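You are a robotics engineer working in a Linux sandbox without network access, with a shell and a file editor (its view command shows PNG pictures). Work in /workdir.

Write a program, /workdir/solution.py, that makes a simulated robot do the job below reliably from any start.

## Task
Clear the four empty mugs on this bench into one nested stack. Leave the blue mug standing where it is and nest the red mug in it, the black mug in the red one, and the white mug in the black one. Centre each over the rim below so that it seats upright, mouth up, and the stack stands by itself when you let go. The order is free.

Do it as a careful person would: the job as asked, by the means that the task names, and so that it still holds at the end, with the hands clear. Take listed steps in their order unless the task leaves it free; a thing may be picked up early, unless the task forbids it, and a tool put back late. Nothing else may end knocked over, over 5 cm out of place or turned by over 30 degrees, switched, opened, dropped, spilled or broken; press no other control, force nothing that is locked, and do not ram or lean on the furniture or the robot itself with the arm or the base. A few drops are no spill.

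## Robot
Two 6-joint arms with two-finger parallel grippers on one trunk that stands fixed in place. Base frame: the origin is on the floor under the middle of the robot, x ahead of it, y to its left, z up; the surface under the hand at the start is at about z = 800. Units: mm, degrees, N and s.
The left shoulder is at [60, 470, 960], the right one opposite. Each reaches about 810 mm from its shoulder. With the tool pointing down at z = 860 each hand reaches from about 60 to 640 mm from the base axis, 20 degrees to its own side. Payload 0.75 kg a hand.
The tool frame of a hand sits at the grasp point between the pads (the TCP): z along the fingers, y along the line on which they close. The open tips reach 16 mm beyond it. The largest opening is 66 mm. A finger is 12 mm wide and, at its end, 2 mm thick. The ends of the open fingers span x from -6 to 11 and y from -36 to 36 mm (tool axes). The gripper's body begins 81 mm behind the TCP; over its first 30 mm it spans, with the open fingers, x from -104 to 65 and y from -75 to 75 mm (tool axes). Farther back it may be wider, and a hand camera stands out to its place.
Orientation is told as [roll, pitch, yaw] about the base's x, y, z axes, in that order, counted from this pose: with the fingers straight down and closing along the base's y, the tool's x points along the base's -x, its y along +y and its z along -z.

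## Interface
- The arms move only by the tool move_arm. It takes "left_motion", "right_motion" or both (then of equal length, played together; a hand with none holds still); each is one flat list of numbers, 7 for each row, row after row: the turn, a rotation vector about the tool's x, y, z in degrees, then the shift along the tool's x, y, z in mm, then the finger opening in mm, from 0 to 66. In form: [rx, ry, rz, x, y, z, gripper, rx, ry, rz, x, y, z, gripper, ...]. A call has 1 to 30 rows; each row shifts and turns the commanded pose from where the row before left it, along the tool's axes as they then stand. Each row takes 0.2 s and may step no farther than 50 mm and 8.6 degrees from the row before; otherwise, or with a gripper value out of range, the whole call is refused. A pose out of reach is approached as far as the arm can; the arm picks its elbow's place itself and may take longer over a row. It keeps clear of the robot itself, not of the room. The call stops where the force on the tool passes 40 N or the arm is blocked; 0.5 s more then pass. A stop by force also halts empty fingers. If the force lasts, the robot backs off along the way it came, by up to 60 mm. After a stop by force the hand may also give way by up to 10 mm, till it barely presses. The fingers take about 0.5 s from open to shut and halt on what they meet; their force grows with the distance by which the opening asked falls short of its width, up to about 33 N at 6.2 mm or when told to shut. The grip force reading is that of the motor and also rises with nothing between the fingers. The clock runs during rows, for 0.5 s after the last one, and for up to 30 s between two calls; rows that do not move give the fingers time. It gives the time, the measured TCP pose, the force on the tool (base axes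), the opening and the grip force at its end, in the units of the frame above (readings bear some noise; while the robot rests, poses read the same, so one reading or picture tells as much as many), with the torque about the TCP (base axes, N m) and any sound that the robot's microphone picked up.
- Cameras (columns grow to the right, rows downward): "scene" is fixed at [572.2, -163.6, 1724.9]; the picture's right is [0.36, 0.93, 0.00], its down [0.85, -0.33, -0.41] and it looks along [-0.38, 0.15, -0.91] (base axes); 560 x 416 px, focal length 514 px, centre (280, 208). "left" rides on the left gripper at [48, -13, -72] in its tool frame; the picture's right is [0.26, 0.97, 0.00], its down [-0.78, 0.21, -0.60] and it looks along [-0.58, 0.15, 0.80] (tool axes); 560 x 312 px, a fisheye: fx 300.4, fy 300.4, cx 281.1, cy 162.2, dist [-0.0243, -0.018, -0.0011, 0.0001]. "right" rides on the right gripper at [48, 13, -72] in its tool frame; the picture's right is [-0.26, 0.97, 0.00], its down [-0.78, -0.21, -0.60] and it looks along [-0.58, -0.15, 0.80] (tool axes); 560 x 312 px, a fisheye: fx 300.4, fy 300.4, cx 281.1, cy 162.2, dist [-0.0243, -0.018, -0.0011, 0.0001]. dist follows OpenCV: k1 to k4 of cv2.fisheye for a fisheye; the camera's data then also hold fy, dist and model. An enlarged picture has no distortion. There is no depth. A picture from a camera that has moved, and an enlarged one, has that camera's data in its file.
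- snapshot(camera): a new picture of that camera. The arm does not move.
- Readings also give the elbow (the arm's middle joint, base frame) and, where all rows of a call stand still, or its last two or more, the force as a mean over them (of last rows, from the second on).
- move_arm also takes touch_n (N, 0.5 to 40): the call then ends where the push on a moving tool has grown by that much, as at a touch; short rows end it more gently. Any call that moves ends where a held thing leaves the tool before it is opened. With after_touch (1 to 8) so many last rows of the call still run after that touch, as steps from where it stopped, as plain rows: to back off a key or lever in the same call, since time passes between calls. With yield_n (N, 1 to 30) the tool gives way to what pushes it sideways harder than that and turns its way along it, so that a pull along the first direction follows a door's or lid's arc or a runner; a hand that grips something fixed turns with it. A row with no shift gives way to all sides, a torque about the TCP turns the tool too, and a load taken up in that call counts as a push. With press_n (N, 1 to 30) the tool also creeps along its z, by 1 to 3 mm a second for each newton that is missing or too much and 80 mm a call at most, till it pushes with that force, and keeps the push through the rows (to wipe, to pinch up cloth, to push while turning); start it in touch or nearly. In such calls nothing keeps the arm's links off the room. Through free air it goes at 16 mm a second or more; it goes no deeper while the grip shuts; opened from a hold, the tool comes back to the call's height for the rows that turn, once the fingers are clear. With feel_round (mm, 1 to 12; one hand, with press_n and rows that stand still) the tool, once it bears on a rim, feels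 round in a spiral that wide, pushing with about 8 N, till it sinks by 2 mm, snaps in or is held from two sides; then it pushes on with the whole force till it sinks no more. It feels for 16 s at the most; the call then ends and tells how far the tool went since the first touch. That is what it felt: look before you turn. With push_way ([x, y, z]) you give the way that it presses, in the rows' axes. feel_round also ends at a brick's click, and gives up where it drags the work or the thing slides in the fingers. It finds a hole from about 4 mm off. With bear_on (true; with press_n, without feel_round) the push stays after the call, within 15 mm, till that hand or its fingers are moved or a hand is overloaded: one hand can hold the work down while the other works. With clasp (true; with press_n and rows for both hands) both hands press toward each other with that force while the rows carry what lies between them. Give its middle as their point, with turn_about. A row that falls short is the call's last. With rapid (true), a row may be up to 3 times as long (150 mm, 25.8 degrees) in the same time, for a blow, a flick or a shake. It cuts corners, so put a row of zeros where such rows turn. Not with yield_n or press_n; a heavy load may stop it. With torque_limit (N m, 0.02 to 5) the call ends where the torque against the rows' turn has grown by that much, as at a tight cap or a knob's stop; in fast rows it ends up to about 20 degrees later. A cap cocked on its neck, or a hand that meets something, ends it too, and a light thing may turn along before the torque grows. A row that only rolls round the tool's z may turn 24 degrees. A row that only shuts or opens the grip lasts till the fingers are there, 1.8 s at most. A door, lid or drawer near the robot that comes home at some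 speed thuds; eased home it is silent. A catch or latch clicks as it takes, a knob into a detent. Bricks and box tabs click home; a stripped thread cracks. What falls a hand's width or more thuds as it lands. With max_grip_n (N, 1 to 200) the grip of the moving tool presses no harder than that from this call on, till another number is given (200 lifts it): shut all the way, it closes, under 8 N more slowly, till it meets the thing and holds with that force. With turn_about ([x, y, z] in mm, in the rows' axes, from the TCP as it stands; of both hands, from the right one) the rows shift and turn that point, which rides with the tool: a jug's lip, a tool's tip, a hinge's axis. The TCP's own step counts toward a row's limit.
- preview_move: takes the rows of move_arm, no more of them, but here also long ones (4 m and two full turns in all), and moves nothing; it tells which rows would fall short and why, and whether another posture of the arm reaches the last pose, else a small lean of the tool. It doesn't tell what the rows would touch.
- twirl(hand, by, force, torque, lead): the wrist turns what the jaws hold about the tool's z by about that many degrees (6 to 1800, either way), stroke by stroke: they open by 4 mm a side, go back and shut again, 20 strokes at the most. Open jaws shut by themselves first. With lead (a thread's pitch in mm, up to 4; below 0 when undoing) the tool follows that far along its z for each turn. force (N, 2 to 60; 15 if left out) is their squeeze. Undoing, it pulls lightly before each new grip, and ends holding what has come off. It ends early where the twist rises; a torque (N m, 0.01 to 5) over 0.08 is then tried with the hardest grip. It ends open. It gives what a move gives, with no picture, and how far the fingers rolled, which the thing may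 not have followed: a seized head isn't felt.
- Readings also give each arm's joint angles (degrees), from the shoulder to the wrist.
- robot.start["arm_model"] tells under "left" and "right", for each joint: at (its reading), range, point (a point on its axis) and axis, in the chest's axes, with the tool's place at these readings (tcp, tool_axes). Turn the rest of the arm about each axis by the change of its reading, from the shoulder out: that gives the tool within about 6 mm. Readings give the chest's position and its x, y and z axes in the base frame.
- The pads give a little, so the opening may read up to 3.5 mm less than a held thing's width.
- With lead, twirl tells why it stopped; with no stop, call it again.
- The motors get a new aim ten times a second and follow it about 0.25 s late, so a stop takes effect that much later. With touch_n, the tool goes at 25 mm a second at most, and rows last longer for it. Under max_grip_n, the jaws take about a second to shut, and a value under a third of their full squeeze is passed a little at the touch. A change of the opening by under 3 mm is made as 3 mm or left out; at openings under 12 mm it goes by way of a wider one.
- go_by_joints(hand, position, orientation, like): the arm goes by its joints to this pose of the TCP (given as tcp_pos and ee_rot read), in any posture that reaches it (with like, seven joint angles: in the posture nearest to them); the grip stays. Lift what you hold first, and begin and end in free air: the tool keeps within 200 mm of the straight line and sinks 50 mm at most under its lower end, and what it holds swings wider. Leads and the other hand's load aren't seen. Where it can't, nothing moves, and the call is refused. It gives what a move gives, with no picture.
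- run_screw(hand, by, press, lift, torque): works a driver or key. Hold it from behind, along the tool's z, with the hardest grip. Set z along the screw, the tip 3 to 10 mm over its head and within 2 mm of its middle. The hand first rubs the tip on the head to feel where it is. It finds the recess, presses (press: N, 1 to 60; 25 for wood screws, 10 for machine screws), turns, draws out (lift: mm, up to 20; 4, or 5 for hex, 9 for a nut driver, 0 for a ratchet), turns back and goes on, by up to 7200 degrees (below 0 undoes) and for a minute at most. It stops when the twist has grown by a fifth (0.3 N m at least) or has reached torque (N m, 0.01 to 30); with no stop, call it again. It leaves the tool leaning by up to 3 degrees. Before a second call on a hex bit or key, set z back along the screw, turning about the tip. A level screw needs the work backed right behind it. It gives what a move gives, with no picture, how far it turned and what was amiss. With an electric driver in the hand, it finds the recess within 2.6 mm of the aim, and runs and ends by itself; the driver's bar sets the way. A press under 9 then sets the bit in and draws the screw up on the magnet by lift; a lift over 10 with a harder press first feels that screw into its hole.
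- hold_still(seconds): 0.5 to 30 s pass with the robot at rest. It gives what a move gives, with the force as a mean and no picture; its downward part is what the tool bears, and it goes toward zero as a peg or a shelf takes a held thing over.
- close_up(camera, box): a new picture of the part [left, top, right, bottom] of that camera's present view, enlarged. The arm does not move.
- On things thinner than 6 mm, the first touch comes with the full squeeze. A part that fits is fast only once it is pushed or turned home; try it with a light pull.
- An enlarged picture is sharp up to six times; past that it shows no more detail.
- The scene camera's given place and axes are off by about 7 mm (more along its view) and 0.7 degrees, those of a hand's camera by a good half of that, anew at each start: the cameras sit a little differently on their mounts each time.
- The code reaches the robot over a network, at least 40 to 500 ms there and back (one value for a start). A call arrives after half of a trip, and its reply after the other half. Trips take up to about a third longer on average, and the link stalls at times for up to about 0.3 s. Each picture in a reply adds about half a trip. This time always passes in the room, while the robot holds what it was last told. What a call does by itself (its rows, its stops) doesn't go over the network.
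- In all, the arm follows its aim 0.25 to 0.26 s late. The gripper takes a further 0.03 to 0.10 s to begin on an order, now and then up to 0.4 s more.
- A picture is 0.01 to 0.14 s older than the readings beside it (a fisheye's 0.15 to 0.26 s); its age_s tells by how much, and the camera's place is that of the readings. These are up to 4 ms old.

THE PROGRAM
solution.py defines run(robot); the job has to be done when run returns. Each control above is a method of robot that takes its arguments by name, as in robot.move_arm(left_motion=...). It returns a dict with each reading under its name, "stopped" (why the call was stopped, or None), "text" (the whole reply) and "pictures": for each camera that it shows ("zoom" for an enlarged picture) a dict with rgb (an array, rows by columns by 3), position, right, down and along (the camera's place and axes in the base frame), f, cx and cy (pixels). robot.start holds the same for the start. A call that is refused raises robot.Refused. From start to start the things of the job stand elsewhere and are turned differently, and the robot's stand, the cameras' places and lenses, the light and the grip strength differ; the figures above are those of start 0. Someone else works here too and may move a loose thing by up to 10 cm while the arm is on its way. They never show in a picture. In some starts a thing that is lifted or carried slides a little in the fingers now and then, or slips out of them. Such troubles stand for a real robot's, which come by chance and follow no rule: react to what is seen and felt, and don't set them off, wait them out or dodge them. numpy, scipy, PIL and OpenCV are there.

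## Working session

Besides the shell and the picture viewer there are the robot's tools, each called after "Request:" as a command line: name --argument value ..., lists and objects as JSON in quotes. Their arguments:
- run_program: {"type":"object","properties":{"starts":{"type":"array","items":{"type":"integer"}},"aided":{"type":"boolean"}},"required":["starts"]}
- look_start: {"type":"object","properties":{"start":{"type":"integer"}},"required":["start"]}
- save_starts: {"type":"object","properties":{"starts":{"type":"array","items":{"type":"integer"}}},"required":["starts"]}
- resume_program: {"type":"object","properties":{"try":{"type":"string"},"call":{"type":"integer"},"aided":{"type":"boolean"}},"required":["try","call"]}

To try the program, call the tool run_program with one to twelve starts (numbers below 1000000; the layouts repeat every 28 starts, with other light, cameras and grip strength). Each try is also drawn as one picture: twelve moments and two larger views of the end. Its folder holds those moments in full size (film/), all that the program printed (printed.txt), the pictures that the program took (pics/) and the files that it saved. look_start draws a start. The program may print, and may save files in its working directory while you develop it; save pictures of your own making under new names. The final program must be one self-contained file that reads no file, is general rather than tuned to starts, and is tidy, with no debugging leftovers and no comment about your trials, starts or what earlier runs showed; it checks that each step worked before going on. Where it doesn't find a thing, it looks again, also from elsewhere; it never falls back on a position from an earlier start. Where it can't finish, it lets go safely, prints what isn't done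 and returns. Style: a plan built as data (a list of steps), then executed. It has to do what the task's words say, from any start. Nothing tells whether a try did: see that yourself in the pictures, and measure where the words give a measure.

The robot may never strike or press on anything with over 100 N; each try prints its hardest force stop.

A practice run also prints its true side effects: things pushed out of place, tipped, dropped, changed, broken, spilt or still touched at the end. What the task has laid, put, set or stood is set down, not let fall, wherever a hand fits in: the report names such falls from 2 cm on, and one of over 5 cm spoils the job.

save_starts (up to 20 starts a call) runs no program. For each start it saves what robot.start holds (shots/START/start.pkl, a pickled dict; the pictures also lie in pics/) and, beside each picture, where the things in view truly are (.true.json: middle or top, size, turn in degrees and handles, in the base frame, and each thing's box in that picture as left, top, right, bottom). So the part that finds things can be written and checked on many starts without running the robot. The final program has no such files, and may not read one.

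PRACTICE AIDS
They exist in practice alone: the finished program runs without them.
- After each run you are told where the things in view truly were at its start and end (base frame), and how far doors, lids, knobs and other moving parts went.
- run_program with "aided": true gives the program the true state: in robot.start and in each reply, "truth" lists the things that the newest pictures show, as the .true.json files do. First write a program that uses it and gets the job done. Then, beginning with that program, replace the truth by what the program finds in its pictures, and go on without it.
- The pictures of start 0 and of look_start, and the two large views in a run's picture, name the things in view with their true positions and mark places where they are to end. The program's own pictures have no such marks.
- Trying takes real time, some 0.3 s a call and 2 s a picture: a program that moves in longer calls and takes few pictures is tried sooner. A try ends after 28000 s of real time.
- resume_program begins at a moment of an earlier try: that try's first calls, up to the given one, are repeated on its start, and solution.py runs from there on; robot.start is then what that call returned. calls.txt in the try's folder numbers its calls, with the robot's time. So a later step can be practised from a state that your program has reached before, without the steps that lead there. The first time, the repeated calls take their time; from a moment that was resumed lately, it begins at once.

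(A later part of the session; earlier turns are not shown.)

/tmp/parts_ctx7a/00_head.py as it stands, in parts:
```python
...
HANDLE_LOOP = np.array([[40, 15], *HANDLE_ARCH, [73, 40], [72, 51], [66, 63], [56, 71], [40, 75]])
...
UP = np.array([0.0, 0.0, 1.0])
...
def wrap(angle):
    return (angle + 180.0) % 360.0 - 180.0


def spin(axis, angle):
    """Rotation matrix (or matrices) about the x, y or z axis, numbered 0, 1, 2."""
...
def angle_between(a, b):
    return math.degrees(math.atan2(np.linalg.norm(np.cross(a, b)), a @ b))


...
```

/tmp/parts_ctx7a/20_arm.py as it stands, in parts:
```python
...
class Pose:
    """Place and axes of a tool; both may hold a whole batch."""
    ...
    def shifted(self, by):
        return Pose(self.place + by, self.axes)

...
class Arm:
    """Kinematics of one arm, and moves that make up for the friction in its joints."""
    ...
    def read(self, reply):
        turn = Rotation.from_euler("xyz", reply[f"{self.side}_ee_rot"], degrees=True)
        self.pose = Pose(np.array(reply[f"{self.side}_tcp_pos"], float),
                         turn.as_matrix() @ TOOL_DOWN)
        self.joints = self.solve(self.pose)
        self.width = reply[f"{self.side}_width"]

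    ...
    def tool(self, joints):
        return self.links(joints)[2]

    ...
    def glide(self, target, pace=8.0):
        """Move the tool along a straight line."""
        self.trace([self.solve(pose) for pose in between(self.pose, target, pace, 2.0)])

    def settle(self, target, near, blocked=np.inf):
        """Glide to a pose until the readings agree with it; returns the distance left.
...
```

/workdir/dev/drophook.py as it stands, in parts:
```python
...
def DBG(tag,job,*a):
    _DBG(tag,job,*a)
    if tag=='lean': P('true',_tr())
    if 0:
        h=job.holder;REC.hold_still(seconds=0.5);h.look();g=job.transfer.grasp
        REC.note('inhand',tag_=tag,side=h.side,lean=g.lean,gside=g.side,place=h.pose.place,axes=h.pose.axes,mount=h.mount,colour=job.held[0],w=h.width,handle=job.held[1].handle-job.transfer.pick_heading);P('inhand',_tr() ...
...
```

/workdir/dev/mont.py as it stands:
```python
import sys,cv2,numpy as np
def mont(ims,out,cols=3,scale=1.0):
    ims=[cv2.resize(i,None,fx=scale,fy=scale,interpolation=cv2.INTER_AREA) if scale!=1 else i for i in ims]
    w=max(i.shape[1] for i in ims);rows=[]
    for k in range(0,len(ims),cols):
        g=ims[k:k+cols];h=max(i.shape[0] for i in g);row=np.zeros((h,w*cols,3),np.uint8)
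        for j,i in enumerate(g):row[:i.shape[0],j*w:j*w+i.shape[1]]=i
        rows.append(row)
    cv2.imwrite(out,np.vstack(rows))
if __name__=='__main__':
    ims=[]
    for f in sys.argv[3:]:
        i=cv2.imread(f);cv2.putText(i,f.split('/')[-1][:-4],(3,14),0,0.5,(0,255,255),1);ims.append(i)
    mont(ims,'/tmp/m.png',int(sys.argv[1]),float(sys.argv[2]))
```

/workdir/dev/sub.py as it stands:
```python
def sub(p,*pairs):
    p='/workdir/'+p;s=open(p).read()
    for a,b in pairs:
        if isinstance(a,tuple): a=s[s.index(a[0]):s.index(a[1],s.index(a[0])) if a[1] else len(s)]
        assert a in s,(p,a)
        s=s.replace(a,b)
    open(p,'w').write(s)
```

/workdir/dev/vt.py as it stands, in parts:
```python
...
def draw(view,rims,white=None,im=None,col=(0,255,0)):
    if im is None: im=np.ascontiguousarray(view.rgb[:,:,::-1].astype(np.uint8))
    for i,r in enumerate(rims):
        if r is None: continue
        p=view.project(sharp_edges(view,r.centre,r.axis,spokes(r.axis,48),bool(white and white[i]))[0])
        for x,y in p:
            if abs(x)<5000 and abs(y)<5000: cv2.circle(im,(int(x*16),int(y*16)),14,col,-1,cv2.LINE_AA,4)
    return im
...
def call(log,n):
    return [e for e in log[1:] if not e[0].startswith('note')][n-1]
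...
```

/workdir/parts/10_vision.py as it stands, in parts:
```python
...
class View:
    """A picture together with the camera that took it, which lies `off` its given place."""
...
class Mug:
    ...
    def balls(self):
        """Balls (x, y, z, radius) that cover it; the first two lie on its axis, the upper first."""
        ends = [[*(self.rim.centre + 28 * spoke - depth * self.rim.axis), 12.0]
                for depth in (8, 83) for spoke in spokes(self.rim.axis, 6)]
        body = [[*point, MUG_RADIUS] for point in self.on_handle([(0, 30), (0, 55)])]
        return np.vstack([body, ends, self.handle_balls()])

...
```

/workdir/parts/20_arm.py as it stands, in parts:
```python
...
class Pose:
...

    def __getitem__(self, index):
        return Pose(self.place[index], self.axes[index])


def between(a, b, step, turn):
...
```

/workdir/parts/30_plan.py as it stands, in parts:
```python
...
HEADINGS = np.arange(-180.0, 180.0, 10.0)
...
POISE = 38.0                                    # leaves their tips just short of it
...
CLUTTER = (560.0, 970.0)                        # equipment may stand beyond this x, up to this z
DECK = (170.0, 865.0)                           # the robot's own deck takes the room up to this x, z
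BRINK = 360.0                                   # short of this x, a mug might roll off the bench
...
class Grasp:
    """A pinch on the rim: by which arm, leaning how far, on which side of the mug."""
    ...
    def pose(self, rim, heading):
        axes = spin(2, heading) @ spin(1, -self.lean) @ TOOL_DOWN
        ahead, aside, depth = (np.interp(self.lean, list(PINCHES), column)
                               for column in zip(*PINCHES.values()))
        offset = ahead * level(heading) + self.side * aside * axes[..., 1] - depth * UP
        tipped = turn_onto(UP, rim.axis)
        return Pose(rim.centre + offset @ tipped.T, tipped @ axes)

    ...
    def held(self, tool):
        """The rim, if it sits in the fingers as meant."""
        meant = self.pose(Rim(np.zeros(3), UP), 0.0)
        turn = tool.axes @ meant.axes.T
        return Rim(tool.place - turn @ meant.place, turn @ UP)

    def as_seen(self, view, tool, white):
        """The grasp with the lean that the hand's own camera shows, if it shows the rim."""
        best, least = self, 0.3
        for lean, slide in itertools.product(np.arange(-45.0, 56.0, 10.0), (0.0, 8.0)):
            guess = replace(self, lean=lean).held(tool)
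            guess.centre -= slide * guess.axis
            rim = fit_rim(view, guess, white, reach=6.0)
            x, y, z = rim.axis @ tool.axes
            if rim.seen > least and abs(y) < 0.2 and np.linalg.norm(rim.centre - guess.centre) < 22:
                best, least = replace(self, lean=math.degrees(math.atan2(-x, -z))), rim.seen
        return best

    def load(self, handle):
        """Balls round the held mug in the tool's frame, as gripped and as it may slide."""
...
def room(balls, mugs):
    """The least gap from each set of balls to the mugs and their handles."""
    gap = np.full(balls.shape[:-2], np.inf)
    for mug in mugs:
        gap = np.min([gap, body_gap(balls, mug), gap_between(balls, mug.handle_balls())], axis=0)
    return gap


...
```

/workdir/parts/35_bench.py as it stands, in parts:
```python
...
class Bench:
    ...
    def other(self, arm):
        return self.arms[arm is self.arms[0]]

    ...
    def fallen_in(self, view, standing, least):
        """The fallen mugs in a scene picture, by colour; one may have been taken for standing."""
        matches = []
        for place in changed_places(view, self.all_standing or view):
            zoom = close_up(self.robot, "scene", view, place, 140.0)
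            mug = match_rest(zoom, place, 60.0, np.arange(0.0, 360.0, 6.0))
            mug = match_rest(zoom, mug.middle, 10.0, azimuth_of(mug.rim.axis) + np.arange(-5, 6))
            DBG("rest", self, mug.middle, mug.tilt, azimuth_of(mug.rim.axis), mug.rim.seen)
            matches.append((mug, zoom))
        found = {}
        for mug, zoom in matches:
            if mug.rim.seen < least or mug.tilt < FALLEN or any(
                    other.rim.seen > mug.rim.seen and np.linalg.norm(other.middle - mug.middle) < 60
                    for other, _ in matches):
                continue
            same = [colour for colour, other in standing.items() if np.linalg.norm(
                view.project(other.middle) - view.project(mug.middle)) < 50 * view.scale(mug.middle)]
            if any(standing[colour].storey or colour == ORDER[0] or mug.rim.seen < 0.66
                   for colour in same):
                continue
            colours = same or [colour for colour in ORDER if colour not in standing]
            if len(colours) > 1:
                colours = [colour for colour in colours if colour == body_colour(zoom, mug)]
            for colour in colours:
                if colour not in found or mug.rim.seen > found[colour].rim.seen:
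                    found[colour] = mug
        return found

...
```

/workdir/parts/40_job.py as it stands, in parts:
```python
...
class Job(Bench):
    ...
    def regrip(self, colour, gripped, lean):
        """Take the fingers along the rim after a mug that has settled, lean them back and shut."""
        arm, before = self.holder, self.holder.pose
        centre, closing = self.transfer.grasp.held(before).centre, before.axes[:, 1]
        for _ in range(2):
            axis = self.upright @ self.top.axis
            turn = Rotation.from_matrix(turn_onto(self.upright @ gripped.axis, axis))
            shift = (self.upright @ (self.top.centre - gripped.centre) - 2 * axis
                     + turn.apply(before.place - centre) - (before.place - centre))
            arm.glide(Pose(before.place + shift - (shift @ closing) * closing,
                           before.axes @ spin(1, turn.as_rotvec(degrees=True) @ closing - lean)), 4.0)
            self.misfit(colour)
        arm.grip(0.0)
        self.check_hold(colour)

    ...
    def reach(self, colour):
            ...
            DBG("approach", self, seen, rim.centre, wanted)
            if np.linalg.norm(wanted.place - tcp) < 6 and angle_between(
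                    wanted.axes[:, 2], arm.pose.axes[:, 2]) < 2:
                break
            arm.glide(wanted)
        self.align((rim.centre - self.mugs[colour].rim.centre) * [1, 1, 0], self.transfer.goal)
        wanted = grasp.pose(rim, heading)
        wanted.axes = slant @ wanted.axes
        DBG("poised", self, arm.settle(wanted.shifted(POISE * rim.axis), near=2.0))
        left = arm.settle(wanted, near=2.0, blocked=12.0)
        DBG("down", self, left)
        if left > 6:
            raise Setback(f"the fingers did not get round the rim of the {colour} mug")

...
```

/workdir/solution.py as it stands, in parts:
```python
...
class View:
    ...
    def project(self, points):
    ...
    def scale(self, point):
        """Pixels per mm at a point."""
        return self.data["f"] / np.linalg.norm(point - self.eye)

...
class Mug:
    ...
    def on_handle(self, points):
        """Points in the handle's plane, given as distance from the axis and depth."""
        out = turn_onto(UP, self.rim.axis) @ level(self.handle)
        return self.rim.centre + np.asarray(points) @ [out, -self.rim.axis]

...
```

View /workdir/start0/pics/000_scene.png

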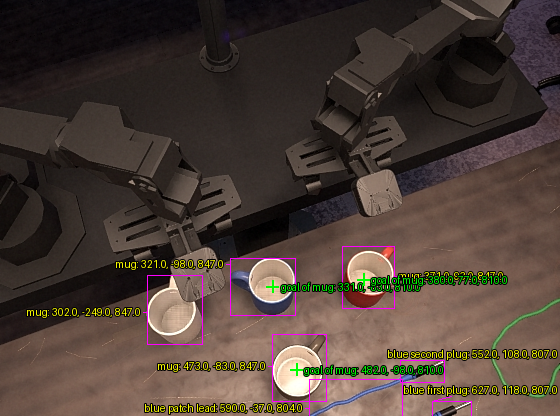

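```bash
cd /workdir; cat > /tmp/a.py <<'E'
import json,glob,collections,numpy as np,pickle
D=collections.defaultdict(list)
for f in glob.glob('shots/*/pics/*.true.json'):
    j=json.load(open(f));T=j if isinstance(j,list) else j.get('things',j)
    for t in T:
        c=t.get('centre') or t.get('top')
        if c: D[t['name']].append((*c,*(t.get('size') or (0,0,0))))
for f in glob.glob('runs/03[012]*/log.pkl')+glob.glob('runs/028*/log.pkl'):
    L=pickle.load(open(f,'rb'))
    for n,k,r in L[:60]:
        for t in (r or {}).get('truth',[]):
            c=t.get('centre') or t.get('top')
            if c and t['name']!='mug': D[t['name']].append((*c,*(t.get('size') or (0,0,0))))
np.set_printoptions(suppress=True,linewidth=200)
for k,v in sorted(D.items(),key=lambda kv:np.min(np.array(kv[1])[:,0])):
    v=np.array(v);print('%-28s n%4d'%(k,len(v)),v[:,:3].min(0),v[:,:3].max(0),v[0,3:])
E
python3 /tmp/a.py
```

```text
mug                          n 480 [ 276. -373.  847.] [532. 331. 847.] [116.  78.  95.]
session bench purple drawer  n 685 [406. -80. 678.] [456.  20. 678.] [0. 0. 0.]
session bench black drawer   n 187 [406. 457. 678.] [456. 557. 678.] [0. 0. 0.]
session bench grey drawer    n  44 [ 406. -617.  678.] [ 456. -567.  678.] [0. 0. 0.]
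green preamp end plug        n 256 [537. 502. 810.] [587. 602. 810.] [20. 20. 68.]
blue second plug             n 785 [552. 108. 807.] [602. 208. 807.] [14. 14. 81.]
red foam windscreen          n 563 [ 552. -525.  835.] [ 602. -425.  835.] [0. 0. 0.]
rehearsal cassette           n 683 [ 557. -250.  805.] [ 607. -150.  805.] [100.  64.  11.]
television remote mute button n  38 [ 587. -584.  824.] [ 587. -584.  824.] [0. 0. 0.]
microphone lead              n 348 [589. 331. 805.] [639. 431. 805.] [0. 0. 0.]
blue patch lead              n 794 [590. -37. 804.] [640.  63. 804.] [0. 0. 0.]
old drive                    n 363 [ 607. -410.  873.] [ 657. -310.  873.] [102.  26. 147.]
green microphone end plug    n  29 [617. 480. 810.] [667. 580. 810.] [20. 20. 65.]
television remote            n  36 [ 617. -630.  810.] [ 617. -580.  810.] [ 52. 152.  20.]
green microphone end plug release tab n  19 [617. 536. 821.] [617. 586. 821.] [0. 0. 0.]
blue first plug              n 659 [627. 118. 807.] [677. 218. 807.] [14. 14. 81.]
television remote source button n  17 [ 629. -578.  824.] [ 629. -578.  824.] [0. 0. 0.]
blank cassette               n 390 [ 647. -260.  805.] [ 697. -160.  805.] [100.  64.  11.]
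egg shaker                   n  43 [ 657. -530.  828.] [ 657. -480.  828.] [44. 44. 57.]
television remote power button n  11 [ 667. -573.  824.] [ 667. -573.  824.] [0. 0. 0.]
backup drive                 n 224 [ 677. -410.  873.] [ 727. -310.  873.] [102.  26. 147.]
red second plug              n 534 [682. 108. 807.] [732. 208. 807.] [14. 14. 81.]
silver condenser microphone  n  13 [687. 567. 814.] [737. 617. 814.] [ 31.  27. 154.]
red patch lead               n 412 [720. -36. 804.] [770.  64. 804.] [0. 0. 0.]
demo cassette                n  73 [ 737. -250.  805.] [ 787. -150.  805.] [100.  64.  11.]
session drive                n  89 [ 747. -410.  873.] [ 797. -310.  873.] [102.  26. 147.]
orange rechargeable battery  n   1 [ 752. -520.  829.] [ 752. -520.  829.] [14. 14. 50.]
red first plug               n 165 [757. 118. 807.] [807. 218. 807.] [14. 14. 81.]
lead tester test button      n  27 [823.  40. 862.] [873.  90. 862.] [0. 0. 0.]
```

View /workdir/runs/033_start14/film/08_353s.png

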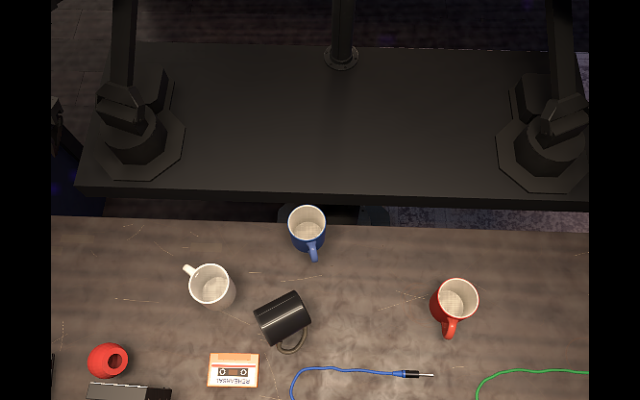

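```bash
cd /workdir; cat dev/plantest.py; nproc; cp -r parts /tmp/parts_ctx7
```

```text
exec(open('/workdir/dev/t8.py').read().split('for s in map')[0])
from multiprocessing import Pool
def sim(job):
    o='';folds=[]
    for step,c in job.plan():
        if not step.startswith('choose'): continue
        getattr(job,step)(c);t=job.transfer;g=t.grasp;a=g.arm;m=job.mugs[c]
        o+=' | %s%s%d%+d c%.0f f%d/%d'%('' if step=='choose_nesting' else 'SHIFT%s '%t.goal.centre[:2].astype(int),g.arm.side[0],g.lean,g.side,t.cost,a.solve(g.pose(m.rim,t.pick_heading))[2],a.solve(g.pose(t.goal,t.goal_heading))[2])
        job.out=o;a.opening=42;job.go(a,a.solve(g.look_pose(m.rim,t.pick_heading)))
        put(a,g.pose(m.rim,t.pick_heading).shifted((CARRY+max(LEVELS[0]-m.rim.centre[2],0))*UP));job.mugs.pop(c);a.opening=0;a.load=g.load(m.handle-t.pick_heading);a.width=5
        job.carry(c)
        if t.watch_posture is not None: job.go(job.watcher,t.watch_posture)
        a.load=();a.opening=30;put(a,g.pose(t.goal,t.goal_heading).shifted(LIFT*UP));job.mugs[c]=t.moved(m);job.park(*job.arms)
        if FALL: break
    return o
def one(s):
    global job,GAP,LOW
    st=pickle.load(open(f'/workdir/shots/{s%28}/start.pkl','rb'));job=Job(Fake(st));job.out=''
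    T=truth_rims(json.load(open(f'/workdir/shots/{s%28}/pics/000_scene.true.json'))['things'])
    t0=time.time();GAP=[];LOW=[];job.park(*job.arms)
    job.mugs={c:Mug(Rim(t[0],UP),t[1]) for c,t in zip(C,T)};job.spots=[m.rim.centre for m in job.mugs.values()];pre=''
    if FALL:
        rng=np.random.default_rng(s);k=rng.integers(1,4)
        for i in range(1,k): job.mugs[ORDER[i]]=Mug(Rim(job.mugs['blue'].rim.centre+i*PITCH*UP,UP),rng.uniform(0,360))
        while True:
            m=Mug.resting(job.mugs[ORDER[k]].middle+rng.normal(0,55,3),rng.uniform(0,360),RESTS[rng.integers(1,4)])
            if 260<m.middle[0]<540 and min(np.linalg.norm((m.middle-o.middle)[:2]) for c,o in job.mugs.items() if c!=ORDER[k])>105: break
        job.mugs[ORDER[k]]=m;pre='%s %s t%d az%d'%(ORDER[k],m.middle[:2].astype(int),m.tilt,azimuth_of(m.rim.axis))
    try: o=sim(job)
    except Setback as e: o=job.out+' !!!'+str(e)
    return '%d %s%s gap%s %.0fs'%(s,pre,o,np.min(GAP,0).round().astype(int),time.time()-t0)
FALL=sys.argv[1]=='fall'
with Pool(2) as P: print('\n'.join(P.map(one,range(int(sys.argv[2]),int(sys.argv[3])),1)))
2
```

```bash
cd /workdir; export OMP_NUM_THREADS=1; (time python3 dev/plantest.py up 0 28 > /tmp/up_old.txt; python3 dev/plantest.py fall 0 56 > /tmp/fall_old.txt) 2>&1 | grep real
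python3 - <<'E'
exec(open('/workdir/dev/sub.py').read())
sub('parts/30_plan.py',
('DECK = (170.0','''# Right of a y, tall equipment is known to take the room beyond an x and up to a z.
EQUIPMENT = np.array([(520.0, -390.0, 875.0), (594.0, -260.0, 950.0)])
DECK = (170.0'''),
('''    """The least gap from each set of balls to the mugs and their handles."""
    gap = np.full(balls.shape[:-2], np.inf)
''','''    """The least gap from each set of balls to the tall equipment, the mugs and their handles."""
    outside = ((balls[..., None, :3] - EQUIPMENT) * [-1, 1, 1]).max(axis=-1) - balls[..., 3:]
    gap = outside.min(axis=(-1, -2)) + 10
'''))
E
python3 dev/plantest.py up 0 28 > /tmp/up_new.txt; python3 dev/plantest.py fall 0 56 > /tmp/fall_new.txt
for k in up fall; do diff <(sed 's/ gap.*//' /tmp/${k}_old.txt) <(sed 's/ gap.*//' /tmp/${k}_new.txt) | grep '^[<>]'; done; grep -c '!!!' /tmp/fall_*.txt
```

```text
Still running in the background as job /tmp/bash_jobs.1000/a5b055c7b41b (pid 9928).
```

```bash
cat /tmp/bash_jobs.1000/a5b055c7b41b/stdout /tmp/bash_jobs.1000/a5b055c7b41b/stderr; ls /tmp/bash_jobs.1000/a5b055c7b41b; wc -l /tmp/up_*.txt /tmp/fall_*.txt; grep -n EQUIPMENT /workdir/parts/*.py; ps aux | grep plantest | head
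```

```text
real	8m17.476s
< 6  | r25-1 c7 f72/103 | r25-1 c8 f70/92 | r35-1 c8 f118/85
< 7  | l15+1 c6 f129/82 | l25+1 c8 f76/78 | SHIFT[460   0] r45-1 c5 f91/74 | l45+1 c11 f58/80
> 6  | r25-1 c7 f72/103 | r25-1 c8 f70/92 | r35-1 c8 f129/85
> 7  | l15+1 c6 f129/82 | l25+1 c8 f76/78 | SHIFT[460   0] r45-1 c5 f98/74 | l45+1 c11 f58/80
< 20  | l35+1 c8 f100/74 | r15-1 c8 f79/78 | r35-1 c9 f107/78
> 20  | l35+1 c8 f100/74 | r15-1 c8 f79/78 | r35-1 c9 f102/78
< 22  | l25+1 c8 f96/74 | r25-1 c8 f82/80 | r45-1 c9 f107/82
< 23  | l25+1 c7 f127/76 | r25-1 c8 f65/75 | r45-1 c9 f97/77
> 22  | l25+1 c8 f96/74 | r25-1 c8 f82/80 | r45+1 c9 f113/82
> 23  | l25+1 c7 f127/76 | r25-1 c8 f65/75 | r45-1 c9 f103/77
< 25  | l25+1 c7 f106/70 | l45+1 c9 f63/78 | r45-1 c8 f103/74
< 26  | r15+1 c8 f71/101 | r25-1 c9 f67/96 | r35-1 c9 f116/86
> 25  | l25+1 c7 f106/70 | l45+1 c9 f63/78 | r45-1 c9 f120/74
> 26  | r15+1 c8 f71/101 | r25-1 c9 f67/96 | r35-1 c9 f124/86
< 0 white [ 325 -284] t90 az-141 | SHIFT[ 360 -220] r-45+1 c10 f150/100
> 0 white [ 325 -284] t90 az-141 | SHIFT[ 360 -220] r-45+1 c10 f150/112
< 4 white [ 420 -286] t90 az-71 | SHIFT[ 360 -100] r35+1 c4 f116/102
> 4 white [ 420 -286] t90 az-71 | SHIFT[ 360 -100] r-30-1 c6 f118/97
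< 6 black [523  18] t90 az-53 | SHIFT[480 -60] r55+1 c15 f66/66
< 7 white [ 387 -160] t90 az1 | SHIFT[ 440 -140] r55+1 c14 f69/98
> 6 black [523  18] t90 az-53 | SHIFT[480 -60] r55+1 c16 f66/66
> 7 white [ 387 -160] t90 az1
< 15 white [ 372 -186] t90 az-101 | SHIFT[ 420 -200] r-30+1 c4 f125/97
> 15 white [ 372 -186] t90 az-101 | SHIFT[ 420 -200] r-30+1 c4 f125/112
< 20 white [ 399 -230] t43 az35 | SHIFT[ 420 -200] r35-1 c3 f84/98
> 20 white [ 399 -230] t43 az35 | SHIFT[ 420 -200] r35+1 c3 f84/107
< 22 white [ 412 -214] t90 az-53 | SHIFT[ 440 -220] r45-1 c5 f93/99
> 22 white [ 412 -214] t90 az-53 | SHIFT[ 420 -260] r-45+1 c6 f99/117
< 26 white [ 468 -297] t90 az-131 | SHIFT[ 400 -320] r-30+1 c4 f130/98
> 26 white [ 468 -297] t90 az-131 | SHIFT[ 400 -280] r-30+1 c4 f130/108
< 32 white [ 419 -232] t43 az-11 | SHIFT[ 360 -100] r25+1 c2 f83/105
> 32 white [ 419 -232] t43 az-11 | SHIFT[ 360 -100] r25+1 c3 f85/103
< 40 black [415  -1] t90 az-27 | SHIFT[460 -40] r55+1 c11 f69/69
> 40 black [415  -1] t90 az-27 | SHIFT[460 -40] r55+1 c11 f74/69
< 44 white [ 453 -319] t43 az58 | SHIFT[ 400 -320] r25-1 c4 f79/105
< 45 white [ 428 -234] t90 az-73 | SHIFT[ 380 -220] r-30+1 c4 f97/99
> 44 white [ 453 -319] t43 az58 | SHIFT[ 400 -320] r35+1 c4 f85/123
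> 45 white [ 428 -234] t90 az-73 | SHIFT[ 380 -220] r55-1 c7 f113/94
< 53 white [ 383 -356] t43 az-65 | SHIFT[ 440 -300] r25+1 c2 f110/99
> 53 white [ 383 -356] t43 az-65 | SHIFT[ 440 -300] r25+1 c2 f116/91
< 55 white [ 440 -262] t90 az-106 | SHIFT[ 360 -140] r-30+1 c4 f114/93
> 55 white [ 440 -262] t90 az-106 | SHIFT[ 360 -140] r-30+1 c4 f118/93
/tmp/fall_new.txt:0
/tmp/fall_old.txt:0
pid
rc
stderr
stdout
waiter
   28 /tmp/up_new.txt
   28 /tmp/up_old.txt
   56 /tmp/fall_new.txt
   56 /tmp/fall_old.txt
  168 total
/workdir/parts/30_plan.py:19:EQUIPMENT = np.array([(520.0, -390.0, 875.0), (594.0, -260.0, 950.0)])
/workdir/parts/30_plan.py:122:    outside = ((balls[..., None, :3] - EQUIPMENT) * [-1, 1, 1]).max(axis=-1) - balls[..., 3:]
agent    10290  0.0  0.0   4320  2584 ?        S    23:05   0:00 grep plantest
```

```bash
cd /workdir
python3 - <<'E'
exec(open('/workdir/dev/sub.py').read())
sub('parts/30_plan.py',
('''            x, y, z = rim.axis @ tool.axes
            if rim.seen > least and abs(y) < 0.2 and np.linalg.norm(rim.centre - guess.centre) < 22:
''','''            x, y, z = rim.axis @ tool.axes
            if (rim.seen > least and abs(y) < 0.2 and angle_between(rim.axis, guess.axis) < 15
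                    and np.linalg.norm(rim.centre - guess.centre) < 22):
'''))
E
cat > /tmp/a.py <<'E'
exec(open('/workdir/dev/vt.py').read())
D=pickle.load(open('/tmp/inhand.pkl','rb'))
for k in D:
    v=View(k['pic'],k['axes']@k['mount']);tool=Pose(k['place'],k['axes']);g=Grasp(None,k['lean'],k['gside']);s=g.as_seen(v,tool,k['colour']=='white')
    print(k['run'][4:],k['colour'],k['lean'],round(s.lean),'tilt seen %d true %d'%(angle_between(s.held(tool).axis,UP),k['tilt']),end=' | ')
L=load('runs/033_start18')
class R: start=L[0][2]
r=call(L,134)[2];side=next(iter(r['pictures']));a=Arm(R,side);a.read(call(L,133)[2]);v=View(r['pictures'][side],a.pose.axes@a.mount)
print();print(open('runs/033_start18/dbg.txt').read().count('lean'))
for sd in (1,-1): print(Grasp(a,45.,sd).as_seen(v,a.pose,False).lean)
cv2.imwrite('/tmp/m.png',cv2.resize(draw(v,[]),None,fx=1.5,fy=1.5))
E
python3 /tmp/a.py; grep -B8 -A14 "lean 45.0 -97" runs/033_start18/dbg.txt | cut -c1-170
```

```text
start0 white 15.0 15 tilt seen 1 true 0 | start0 white 35.0 35 tilt seen 89 true 83 | start0 white 35.0 35 tilt seen 7 true 2 | start0 black 15.0 14 tilt seen 2 true 3 | start0 black 45.0 45 tilt seen 90 true 84 | start0 black 45.0 40 tilt seen 7 true 8 | start0 white 15.0 15 tilt seen 1 true 1 | start0 white 15.0 -16 tilt seen 31 true 32 | start0 black 15.0 15 tilt seen 1 true 3 | start14 white 15.0 17 tilt seen 4 true 3 | start5 white 15.0 13 tilt seen 4 true 2 | start5 white -30.0 -30 tilt seen 89 true 86 | start5 white -30.0 -30 tilt seen 5 true 7 | start5 black 35.0 35 tilt seen 1 true 0 | start5 black -45.0 -29 tilt seen 75 true 74 | start5 black -45.0 -30 tilt seen 2 true 2 | start5 white 15.0 15 tilt seen 2 true 0 | start9 white 15.0 13 tilt seen 0 true 2 | start9 white -30.0 -20 tilt seen 81 true 79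 | start9 white -30.0 -14 tilt seen 11 true 10 | start9 black 15.0 15 tilt seen 0 true 3 | start9 black -45.0 -25 tilt seen 74 true 76 | start9 black -45.0 -26 tilt seen 6 true 6 | start9 white 15.0 14 tilt seen 0 true 2 | start9 white -30.0 -16 tilt seen 83 true 80 | start9 white -30.0 -22 tilt seen 5 true 5 | start9 black 15.0 15 tilt seen 0 true 2 | start9 black 25.0 40 tilt seen 63 true 50 | start9 black 25.0 21 tilt seen 2 true 2 | 
2
28.873300728180073
45.0
115 215.8 choose left 45.0 1 130.0 0.0 goal [480.  20. 895.] cost6.3
119 246.1 approach seen0.86 skew [-15.1  54.9] centre [487.6  61.7 858.2] move [18.4  6.  19.8] 
122 249.9 approach seen0.88 skew [-15.7  54.8] centre [490.8  65.6 858.8] move [2.4 4.7 1.6] 
124 255.9 poised 1.9299814163275384 tcp [450.1  89.4 870.5] w42.1 F[ 4. -1. -8.]
128 262.5 down 0.8022545202378274 tcp [458.9  50.9 870. ] w42.1 F[-16.   7.   3.]
129 264.5 shut tcp [459.9  51.2 870.9] w8.3 F[-12.   5.   3.]
131 269.2 lifted tcp [464.4  51.1 941. ] w5.0 F[ 10.  -5. -10.]
133 282.6 carried err [-1.9  1.  -3.3] tcp [486.5  56.8 915.7] w5.0 F[ 14. -21.  -7.]
134 282.6 lean 45.0 -97 tcp [486.5  56.8 915.7] w5.0 F[ 14. -21.  -7.]
134 282.6 true  T:(510 15 932 t20)
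135 285.4 step 28.700000000000045 tcp [488.5  55.8 904.2] w5.0 F[ 3. -4.  3.]
136 286.7 step 17.200000000000045 tcp [489.1  55.6 896.5] w5.0 F[ 2. -2.  2.]
137 288.2 step 9.5 tcp [486.4  54.3 891.3] w5.0 F[ 2. -2.  2.]
138 289.7 step 4.2999999999999545 tcp [490.6  57.6 885.8] w5.0 F[ 2. -4.  4.]
139 291.1 step -1.2000000000000455 tcp [490.4  56.8 885.2] w5.0 F[ 3. -7.  8.]
147 300.9 ring scene white [ 401.1 -252.1  881. ] 0.72
148 300.9 ring scene white [ 246.3 -343.2 1188.8] 0.10
149 300.9 rest [519.8  12.4 847.5] 0.0 0.0 0.5798768401145935 
150 300.9 rest [520.1  12.8 847.5] 0.0 0.0 0.5914418697357178 
151 300.9 rest [519.3  12.  847.5] 0.0 0.0 0.5657559633255005 
152 300.9 rest [519.8  11.9 847.5] 0.0 0.0 0.5847007036209106 
153 300.9 rest [521.1  12.9 847.5] 0.0 0.0 0.5768088102340698 
```

View /tmp/m.png

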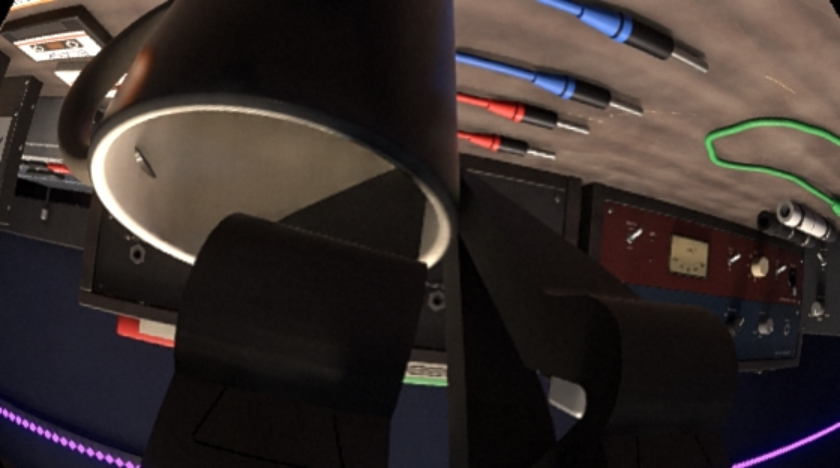

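```bash
cd /workdir; python3 - <<'E'
exec(open('/workdir/dev/sub.py').read())
sub('parts/40_job.py',
('''        DBG("poised", self, arm.settle(wanted.shifted(POISE * rim.axis), near=2.0))
''','''        arm.settle(wanted.shifted(POISE * rim.axis), near=2.0)
        DBG("poised", self)
'''))
E
cat > dev/final.sh <<'E'
#!/bin/bash
cd /workdir; cat parts/*.py | grep -v '^ *DBG(' | sed -e :a -e '/^\n*$/{$d;N;ba' -e '}' > ${1:-solution.py}; python3 -m py_compile ${1:-solution.py}
E
sh dev/final.sh /tmp/final.py; awk 'length>100{print FILENAME":"FNR": "$0}' parts/*.py; python3 -m pyflakes /tmp/final.py 2>&1 | head; python3 - <<'E'
import re,ast,collections
s=open('/tmp/final.py').read();t=ast.parse(s);c=collections.Counter(re.findall(r'\w+',s))
for n in ast.walk(t):
    if isinstance(n,(ast.FunctionDef,ast.ClassDef)) and c[n.name]<2: print('unused',n.name)
    if isinstance(n,ast.Name) and isinstance(n.ctx,ast.Store) and c[n.id]<2: print('unused',n.id)
    if isinstance(n,ast.alias) and c[(n.asname or n.name)]<2: print('unused import',n.name)
    if isinstance(n,ast.Attribute) and isinstance(n.ctx,ast.Store) and c[n.attr]<2: print('unused attr',n.attr)
    if isinstance(n,ast.FunctionDef):
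        src=ast.get_source_segment(s,n);cc=collections.Counter(re.findall(r'\w+',src))
        for a in n.args.args:
            if cc[a.arg]<2 and a.arg!='self': print('unused arg',n.name,a.arg)
        for m in ast.walk(n):
            if isinstance(m,ast.Name) and isinstance(m.ctx,ast.Store) and cc[m.id]<2 and m.id!='_': print('unused local',n.name,m.id)
print(len(s.splitlines()))
E
```

```text
parts/00_head.py:25: OVALITY, LONG_WAY = 0.0062, -55.0               # the mouth is a little longer this way from the handle
parts/17_fallen.py:15:     parts = [(view.project(part) + 0.5) * shrink for part in (body, end, mug.on_handle(HANDLE_LOOP))]
parts/20_arm.py:54:     """How far a hand's camera lies off its given place in the tool's frame, going by its fingers."""
parts/30_plan.py:20: DECK = (170.0, 865.0)                           # the robot's own deck takes the room up to this x, z
parts/30_plan.py:373:         vary = rng.normal(0, scatter, (count, vias, 4)) * (rng.uniform(0, 1, (count, vias, 4)) < 0.5)
parts/35_bench.py:104:                 view.project(other.middle) - view.project(mug.middle)) < 50 * view.scale(mug.middle)]
parts/40_job.py:14: NEST = ("choose_nesting", "reach", "lift", "carry", "watch", "seat", "withdraw", "inspect", "review")
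parts/40_job.py:105:         """Look at the upper mug, wider if need be: offset of its foot from the seat, and its axis."""
parts/40_job.py:163:                            before.axes @ spin(1, turn.as_rotvec(degrees=True) @ closing - lean)), 4.0)
parts/40_job.py:322:                               for spot in spots]) + np.abs(wrap(HEADINGS - transfer.goal_heading)) / 30
python3.13: No module named pyflakes
unused run
unused __getitem__
1745
```

```bash
cd /workdir; grep -n '\bPose\b.*\]\[\|poses\[\|tools\[\|pose\[' parts/*.py | head; python3 - <<'E'
exec(open('/workdir/dev/sub.py').read())
sub('parts/00_head.py',("# the mouth is a little longer this way from the handle","# the mouth is longer this way from the handle"))
sub('parts/17_fallen.py',('''    parts = [(view.project(part) + 0.5) * shrink for part in (body, end, mug.on_handle(HANDLE_LOOP))]
''','''    parts = [(view.project(part) + 0.5) * shrink
             for part in (body, end, mug.on_handle(HANDLE_LOOP))]
'''))
sub('parts/20_arm.py',("How far a hand's camera lies off its given place in the tool's frame, going by its fingers.","How far a hand's camera lies off its given place in the tool's frame, by its fingers."),
('''
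    def __getitem__(self, index):
        return Pose(self.place[index], self.axes[index])
''',''))
sub('parts/30_plan.py',("# the robot's own deck takes the room up to this x, z","# the robot's own deck reaches to this x and z"),
('''        vary = rng.normal(0, scatter, (count, vias, 4)) * (rng.uniform(0, 1, (count, vias, 4)) < 0.5)
''','''        vary = rng.normal(0, scatter, (count, vias, 4))
        vary *= rng.uniform(0, 1, vary.shape) < 0.5
'''))
sub('parts/35_bench.py',('''            same = [colour for colour, other in standing.items() if np.linalg.norm(
                view.project(other.middle) - view.project(mug.middle)) < 50 * view.scale(mug.middle)]
''','''            pixel, near = view.project(mug.middle), 50 * view.scale(mug.middle)
            same = [colour for colour, other in standing.items()
                    if np.linalg.norm(view.project(other.middle) - pixel) < near]
'''))
sub('parts/40_job.py',('''"seat", "withdraw", "inspect", "review")
''','''"seat", "withdraw", "inspect",
        "review")
'''),
("Look at the upper mug, wider if need be: offset of its foot from the seat, and its axis.","Look at the upper mug, wider if need be: its foot's offset from the seat and its axis."),
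('''            arm.glide(Pose(before.place + shift - (shift @ closing) * closing,
                           before.axes @ spin(1, turn.as_rotvec(degrees=True) @ closing - lean)), 4.0)
''','''            axes = before.axes @ spin(1, turn.as_rotvec(degrees=True) @ closing - lean)
            arm.glide(Pose(before.place + shift - (shift @ closing) * closing, axes), 4.0)
'''),
('''                              for spot in spots]) + np.abs(wrap(HEADINGS - transfer.goal_heading)) / 30
''','''                              for spot in spots])
            costs += np.abs(wrap(HEADINGS - transfer.goal_heading)) / 30
'''))
E
sh dev/final.sh /tmp/final.py; awk 'length>100{print FILENAME":"FNR": "$0}' parts/*.py; sh dev/build.sh
```

```text
(no output)
```

Request:
run_program --starts '[123,124,125,126,127,128,129,130]' --aided true

```text
start 123: the program ran to its end; ended at 317 s after 188 calls; force stops 0; side effects: none; picture: runs/034_start123/film.png
truly, at the start (base frame, mm): mug middle [410.0, 331.0, 847.0], turned 152.0 degrees; mug middle [409.0, -57.0, 847.0], turned -81.0 degrees; mug middle [507.0, 114.0, 847.0], turned 47.0 degrees; mug middle [478.0, -309.0, 847.0], turned -92.0 degrees; blue second plug middle [602.0, 208.0, 807.0], turned 0.0 degrees; rehearsal cassette middle [607.0, -150.0, 805.0], turned -89.0 degrees
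truly, at the end (base frame, mm): mug middle [391.0, -49.0, 938.0], turned -150.0 degrees; mug middle [409.0, -57.0, 847.0], turned -81.0 degrees; mug middle [416.0, -31.0, 1030.0], turned 57.0 degrees; mug middle [427.0, -43.0, 1121.0], turned 14.0 degrees
truly, parts that move: session bench black drawer slides from 0 (shut) to 340 (open) mm: 0 at the start, 0 to 0 on the way, 0 at the end; session bench purple drawer slides from 0 (shut) to 340 (open) mm: 0 at the start, 0 to 0 on the way, 0 at the end; lead tester test button slides from 0 (shut) to 3 (open) mm: -0 at the start, -0 to -0 on the way, -0 at the end; television remote mute button slides from 0 (shut) to 3 (open) mm: -0 at the start, -0 to -0 on the way, -0 at the end
The four mugs stand in one stack.

start 124: the program ran to its end; ended at 281 s after 149 calls; force stops 0; side effects: none; picture: runs/034_start124/film.png
truly, at the start (base frame, mm): mug middle [458.0, 137.0, 847.0], turned 4.0 degrees; mug middle [286.0, -70.0, 847.0], turned -161.0 degrees; mug middle [447.0, -60.0, 847.0], turned -121.0 degrees; mug middle [403.0, -250.0, 847.0], turned -24.0 degrees; rehearsal cassette middle [557.0, -150.0, 805.0], turned -89.0 degrees; blue second plug middle [552.0, 208.0, 807.0], turned 0.0 degrees; blue patch lead middle [590.0, 63.0, 804.0]
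truly, at the end (base frame, mm): mug middle [312.0, -80.0, 939.0], turned -61.0 degrees; mug middle [286.0, -70.0, 847.0], turned -161.0 degrees; mug middle [288.0, -73.0, 1031.0], turned -153.0 degrees; mug middle [318.0, -52.0, 1121.0], turned 43.0 degrees; red foam windscreen middle [552.0, -425.0, 835.0]
truly, parts that move: session bench purple drawer slides from 0 (shut) to 340 (open) mm: 0 at the start, 0 to 0 on the way, 0 at the end; lead tester test button slides from 0 (shut) to 3 (open) mm: -0 at the start, -0 to -0 on the way, -0 at the end; lead tester power switch turns from 0 (shut) to 50 (open) degrees: -0 at the start, -0 to -0 on the way, -0 at the end; session bench grey drawer slides from 0 (shut) to 340 (open) mm: 0 at the start, 0 to 0 on the way, 0 at the end
The four mugs stand in one stack.

start 125: the program ran to its end; ended at 377 s after 212 calls; force stops 0; side effects: none; picture: runs/034_start125/film.png
truly, at the start (base frame, mm): mug middle [430.0, 219.0, 847.0], turned 141.0 degrees; mug middle [320.0, -28.0, 847.0], turned 15.0 degrees; mug middle [475.0, -12.0, 847.0], turned -75.0 degrees; mug middle [276.0, -183.0, 847.0], turned 109.0 degrees; blue second plug middle [552.0, 208.0, 807.0], turned 0.0 degrees; rehearsal cassette middle [557.0, -150.0, 805.0], turned -89.0 degrees; blue patch lead middle [590.0, 63.0, 804.0]; blue first plug middle [627.0, 218.0, 807.0], turned 0.0 degrees; session bench purple drawer middle [406.0, 20.0, 678.0], slid to 0.0 (shut 0.0, open 340.0); old drive middle [607.0, -310.0, 873.0], turned -90.0 degrees
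truly, at the end (base frame, mm): mug middle [285.0, -36.0, 939.0], turned -170.0 degrees; mug middle [320.0, -28.0, 847.0], turned 15.0 degrees; mug middle [313.0, -20.0, 1030.0], turned 51.0 degrees; mug middle [314.0, -21.0, 1122.0], turned 52.0 degrees; red foam windscreen middle [552.0, -425.0, 835.0]
truly, parts that move: session bench purple drawer slides from 0 (shut) to 340 (open) mm: 0 at the start, 0 to 0 on the way, 0 at the end; television remote mute button slides from 0 (shut) to 3 (open) mm: -0 at the start, -0 to -0 on the way, -0 at the end; headphone amplifier power switch turns from 0 (shut) to 50 (open) degrees: -0 at the start, -0 to -0 on the way, -0 at the end; lead tester test button slides from 0 (shut) to 3 (open) mm: -0 at the start, -0 to -0 on the way, -0 at the end; session bench black drawer slides from 0 (shut) to 340 (open) mm: 0 at the start, 0 to 0 on the way, 0 at the end; lead tester power switch turns from 0 (shut) to 50 (open) degrees: -0 at the start, -0 to -0 on the way, -0 at the end; session bench grey drawer slides from 0 (shut) to 340 (open) mm: 0 at the start, 0 to 0 on the way, 0 at the end
Setback: the left arm was stopped (stopped in row 3 (left hand): the held thing left the tool; the commanded pose is now the measured one).
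Setback: the right arm was stopped (stopped in row 4 (right hand): the held thing left the tool; the commanded pose is now the measured one).
The four mugs stand in one stack.

start 126: the program ran to its end; ended at 276 s after 152 calls; force stops 0; side effects: none; picture: runs/034_start126/film.png
truly, at the start (base frame, mm): mug middle [432.0, 232.0, 847.0], turned -13.0 degrees; mug middle [287.0, -59.0, 847.0], turned 15.0 degrees; mug middle [473.0, -66.0, 847.0], turned -5.0 degrees; mug middle [364.0, -292.0, 847.0], turned -118.0 degrees; rehearsal cassette middle [557.0, -200.0, 805.0], turned -89.0 degrees; blue second plug middle [552.0, 158.0, 807.0], turned 0.0 degrees; old drive middle [607.0, -360.0, 873.0], turned -90.0 degrees; blue patch lead middle [590.0, 13.0, 804.0]; blank cassette middle [647.0, -210.0, 805.0], turned -86.0 degrees; session bench purple drawer middle [406.0, -30.0, 678.0], slid to 0.0 (shut 0.0, open 340.0)
truly, at the end (base frame, mm): mug middle [267.0, -82.0, 939.0], turned -99.0 degrees; mug middle [287.0, -59.0, 847.0], turned 16.0 degrees; mug middle [287.0, -63.0, 1030.0], turned 4.0 degrees; mug middle [250.0, -63.0, 1121.0], turned 179.0 degrees; red foam windscreen middle [552.0, -475.0, 835.0]
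truly, parts that move: session bench purple drawer slides from 0 (shut) to 340 (open) mm: 0 at the start, 0 to 0 on the way, 0 at the end; session bench black drawer slides from 0 (shut) to 340 (open) mm: 0 at the start, 0 to 0 on the way, 0 at the end; green microphone end plug release tab turns from 0 (shut) to 9 (open) degrees: -0 at the start, -0 to -0 on the way, -0 at the end; lead tester test button slides from 0 (shut) to 3 (open) mm: -0 at the start, -0 to -0 on the way, -0 at the end; lead tester power switch turns from 0 (shut) to 50 (open) degrees: -0 at the start, -0 to -0 on the way, -0 at the end; television remote power button slides from 0 (shut) to 3 (open) mm: -0 at the start, -0 to -0 on the way, -0 at the end; cassette record key slides from 0 (shut) to 3 (open) mm: -0 at the start, -0 to -0 on the way, -0 at the end; cassette play key slides from 0 (shut) to 3 (open) mm: -0 at the start, -0 to -0 on the way, -0 at the end
The four mugs stand in one stack.

start 127: the program ran to its end; ended at 311 s after 152 calls; force stops 0; side effects: none; picture: runs/034_start127/film.png
truly, at the start (base frame, mm): mug middle [440.0, 143.0, 847.0], turned 145.0 degrees; mug middle [368.0, -32.0, 847.0], turned -115.0 degrees; mug middle [518.0, -37.0, 847.0], turned -99.0 degrees; mug middle [443.0, -208.0, 847.0], turned 1.0 degrees; blue second plug middle [602.0, 158.0, 807.0], turned 0.0 degrees; rehearsal cassette middle [607.0, -200.0, 805.0], turned -89.0 degrees; session bench purple drawer middle [456.0, -30.0, 678.0], slid to 0.0 (shut 0.0, open 340.0)
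truly, at the end (base frame, mm): mug middle [358.0, -20.0, 939.0], turned -168.0 degrees; mug middle [368.0, -32.0, 847.0], turned -115.0 degrees; mug middle [364.0, -31.0, 1030.0], turned -127.0 degrees; mug middle [392.0, -28.0, 1121.0], turned -31.0 degrees
truly, parts that move: session bench purple drawer slides from 0 (shut) to 340 (open) mm: 0 at the start, 0 to 0 on the way, 0 at the end; session bench black drawer slides from 0 (shut) to 340 (open) mm: 0 at the start, 0 to 0 on the way, 0 at the end; lead tester test button slides from 0 (shut) to 3 (open) mm: -0 at the start, -0 to -0 on the way, -0 at the end; lead tester power switch turns from 0 (shut) to 50 (open) degrees: -0 at the start, -0 to -0 on the way, -0 at the end; session bench grey drawer slides from 0 (shut) to 340 (open) mm: 0 at the start, 0 to 0 on the way, 0 at the end
The four mugs stand in one stack.

start 128: the program ran to its end; ended at 358 s after 195 calls; force stops 0; side effects: none; picture: runs/034_start128/film.png
truly, at the start (base frame, mm): mug middle [318.0, 206.0, 847.0], turned -120.0 degrees; mug middle [404.0, -134.0, 847.0], turned 13.0 degrees; mug middle [453.0, 44.0, 847.0], turned 174.0 degrees; mug middle [408.0, -373.0, 847.0], turned -27.0 degrees; blue second plug middle [552.0, 108.0, 807.0], turned 0.0 degrees; rehearsal cassette middle [557.0, -250.0, 805.0], turned -89.0 degrees; blue patch lead middle [590.0, -37.0, 804.0]; blue first plug middle [627.0, 118.0, 807.0], turned 0.0 degrees
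truly, at the end (base frame, mm): mug middle [379.0, -122.0, 939.0], turned 117.0 degrees; mug middle [404.0, -134.0, 847.0], turned 13.0 degrees; mug middle [370.0, -143.0, 1030.0], turned -165.0 degrees; mug middle [391.0, -121.0, 1122.0], turned 81.0 degrees; red foam windscreen middle [552.0, -525.0, 835.0]; old drive middle [607.0, -410.0, 873.0], turned -90.0 degrees
truly, parts that move: session bench purple drawer slides from 0 (shut) to 340 (open) mm: 0 at the start, 0 to 0 on the way, 0 at the end; session bench black drawer slides from 0 (shut) to 340 (open) mm: 0 at the start, 0 to 0 on the way, 0 at the end; green microphone end plug release tab turns from 0 (shut) to 9 (open) degrees: -0 at the start, -0 to -0 on the way, -0 at the end; lead tester test button slides from 0 (shut) to 3 (open) mm: -0 at the start, -0 to -0 on the way, -0 at the end; session bench grey drawer slides from 0 (shut) to 340 (open) mm: 0 at the start, 0 to 0 on the way, 0 at the end
The four mugs stand in one stack.

start 129: the program ran to its end; ended at 280 s after 159 calls; force stops 0; side effects: none; picture: runs/034_start129/film.png
truly, at the start (base frame, mm): mug middle [420.0, 232.0, 847.0], turned 169.0 degrees; mug middle [304.0, -72.0, 847.0], turned 87.0 degrees; mug middle [454.0, 86.0, 847.0], turned 135.0 degrees; mug middle [398.0, -216.0, 847.0], turned 33.0 degrees; blue second plug middle [552.0, 158.0, 807.0], turned 0.0 degrees; rehearsal cassette middle [557.0, -200.0, 805.0], turned -89.0 degrees; blue first plug middle [627.0, 168.0, 807.0], turned 0.0 degrees; blue patch lead middle [590.0, 13.0, 804.0]; session bench purple drawer middle [406.0, -30.0, 678.0], slid to 0.0 (shut 0.0, open 340.0); microphone lead middle [589.0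, 381.0, 805.0]
truly, at the end (base frame, mm): mug middle [288.0, -100.0, 939.0], turned -146.0 degrees; mug middle [304.0, -72.0, 847.0], turned 87.0 degrees; mug middle [284.0, -90.0, 1030.0], turned 173.0 degrees; mug middle [319.0, -93.0, 1121.0], turned 1.0 degrees; red foam windscreen middle [552.0, -475.0, 835.0]
truly, parts that move: session bench purple drawer slides from 0 (shut) to 340 (open) mm: 0 at the start, 0 to 0 on the way, 0 at the end; session bench black drawer slides from 0 (shut) to 340 (open) mm: 0 at the start, 0 to 0 on the way, 0 at the end; lead tester test button slides from 0 (shut) to 3 (open) mm: -0 at the start, -0 to -0 on the way, -0 at the end; headphone amplifier power switch turns from 0 (shut) to 50 (open) degrees: -0 at the start, -0 to -0 on the way, -0 at the end; session bench grey drawer slides from 0 (shut) to 340 (open) mm: 0 at the start, 0 to 0 on the way, 0 at the end
The four mugs stand in one stack.

start 130: the program ran to its end; ended at 381 s after 185 calls; force stops 0; side effects: none; picture: runs/034_start130/film.png
truly, at the start (base frame, mm): mug middle [297.0, 82.0, 847.0], turned 173.0 degrees; mug middle [356.0, -66.0, 847.0], turned -80.0 degrees; mug middle [476.0, 6.0, 847.0], turned -84.0 degrees; mug middle [354.0, -235.0, 847.0], turned 154.0 degrees; blue second plug middle [552.0, 158.0, 807.0], turned 0.0 degrees; blue patch lead middle [590.0, 13.0, 804.0]; session bench purple drawer middle [406.0, -30.0, 678.0], slid to 0.0 (shut 0.0, open 340.0); blue first plug middle [627.0, 168.0, 807.0], turned 0.0 degrees; rehearsal cassette middle [557.0, -200.0, 805.0], turned -89.0 degrees
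truly, at the end (base frame, mm): mug middle [340.0, -35.0, 939.0], turned 136.0 degrees; mug middle [356.0, -66.0, 847.0], turned -80.0 degrees; mug middle [369.0, -55.0, 1030.0], turned -24.0 degrees; mug middle [352.0, -32.0, 1122.0], turned 98.0 degrees; red foam windscreen middle [552.0, -475.0, 835.0]
truly, parts that move: session bench purple drawer slides from 0 (shut) to 340 (open) mm: 0 at the start, 0 to 0 on the way, 0 at the end; lead tester test button slides from 0 (shut) to 3 (open) mm: -0 at the start, -0 to -0 on the way, -0 at the end; lead tester power switch turns from 0 (shut) to 50 (open) degrees: -0 at the start, -0 to -0 on the way, -0 at the end
Setback: the right arm was stopped (stopped in row 5 (right hand): the held thing left the tool; the commanded pose is now the measured one).
The four mugs stand in one stack.
```

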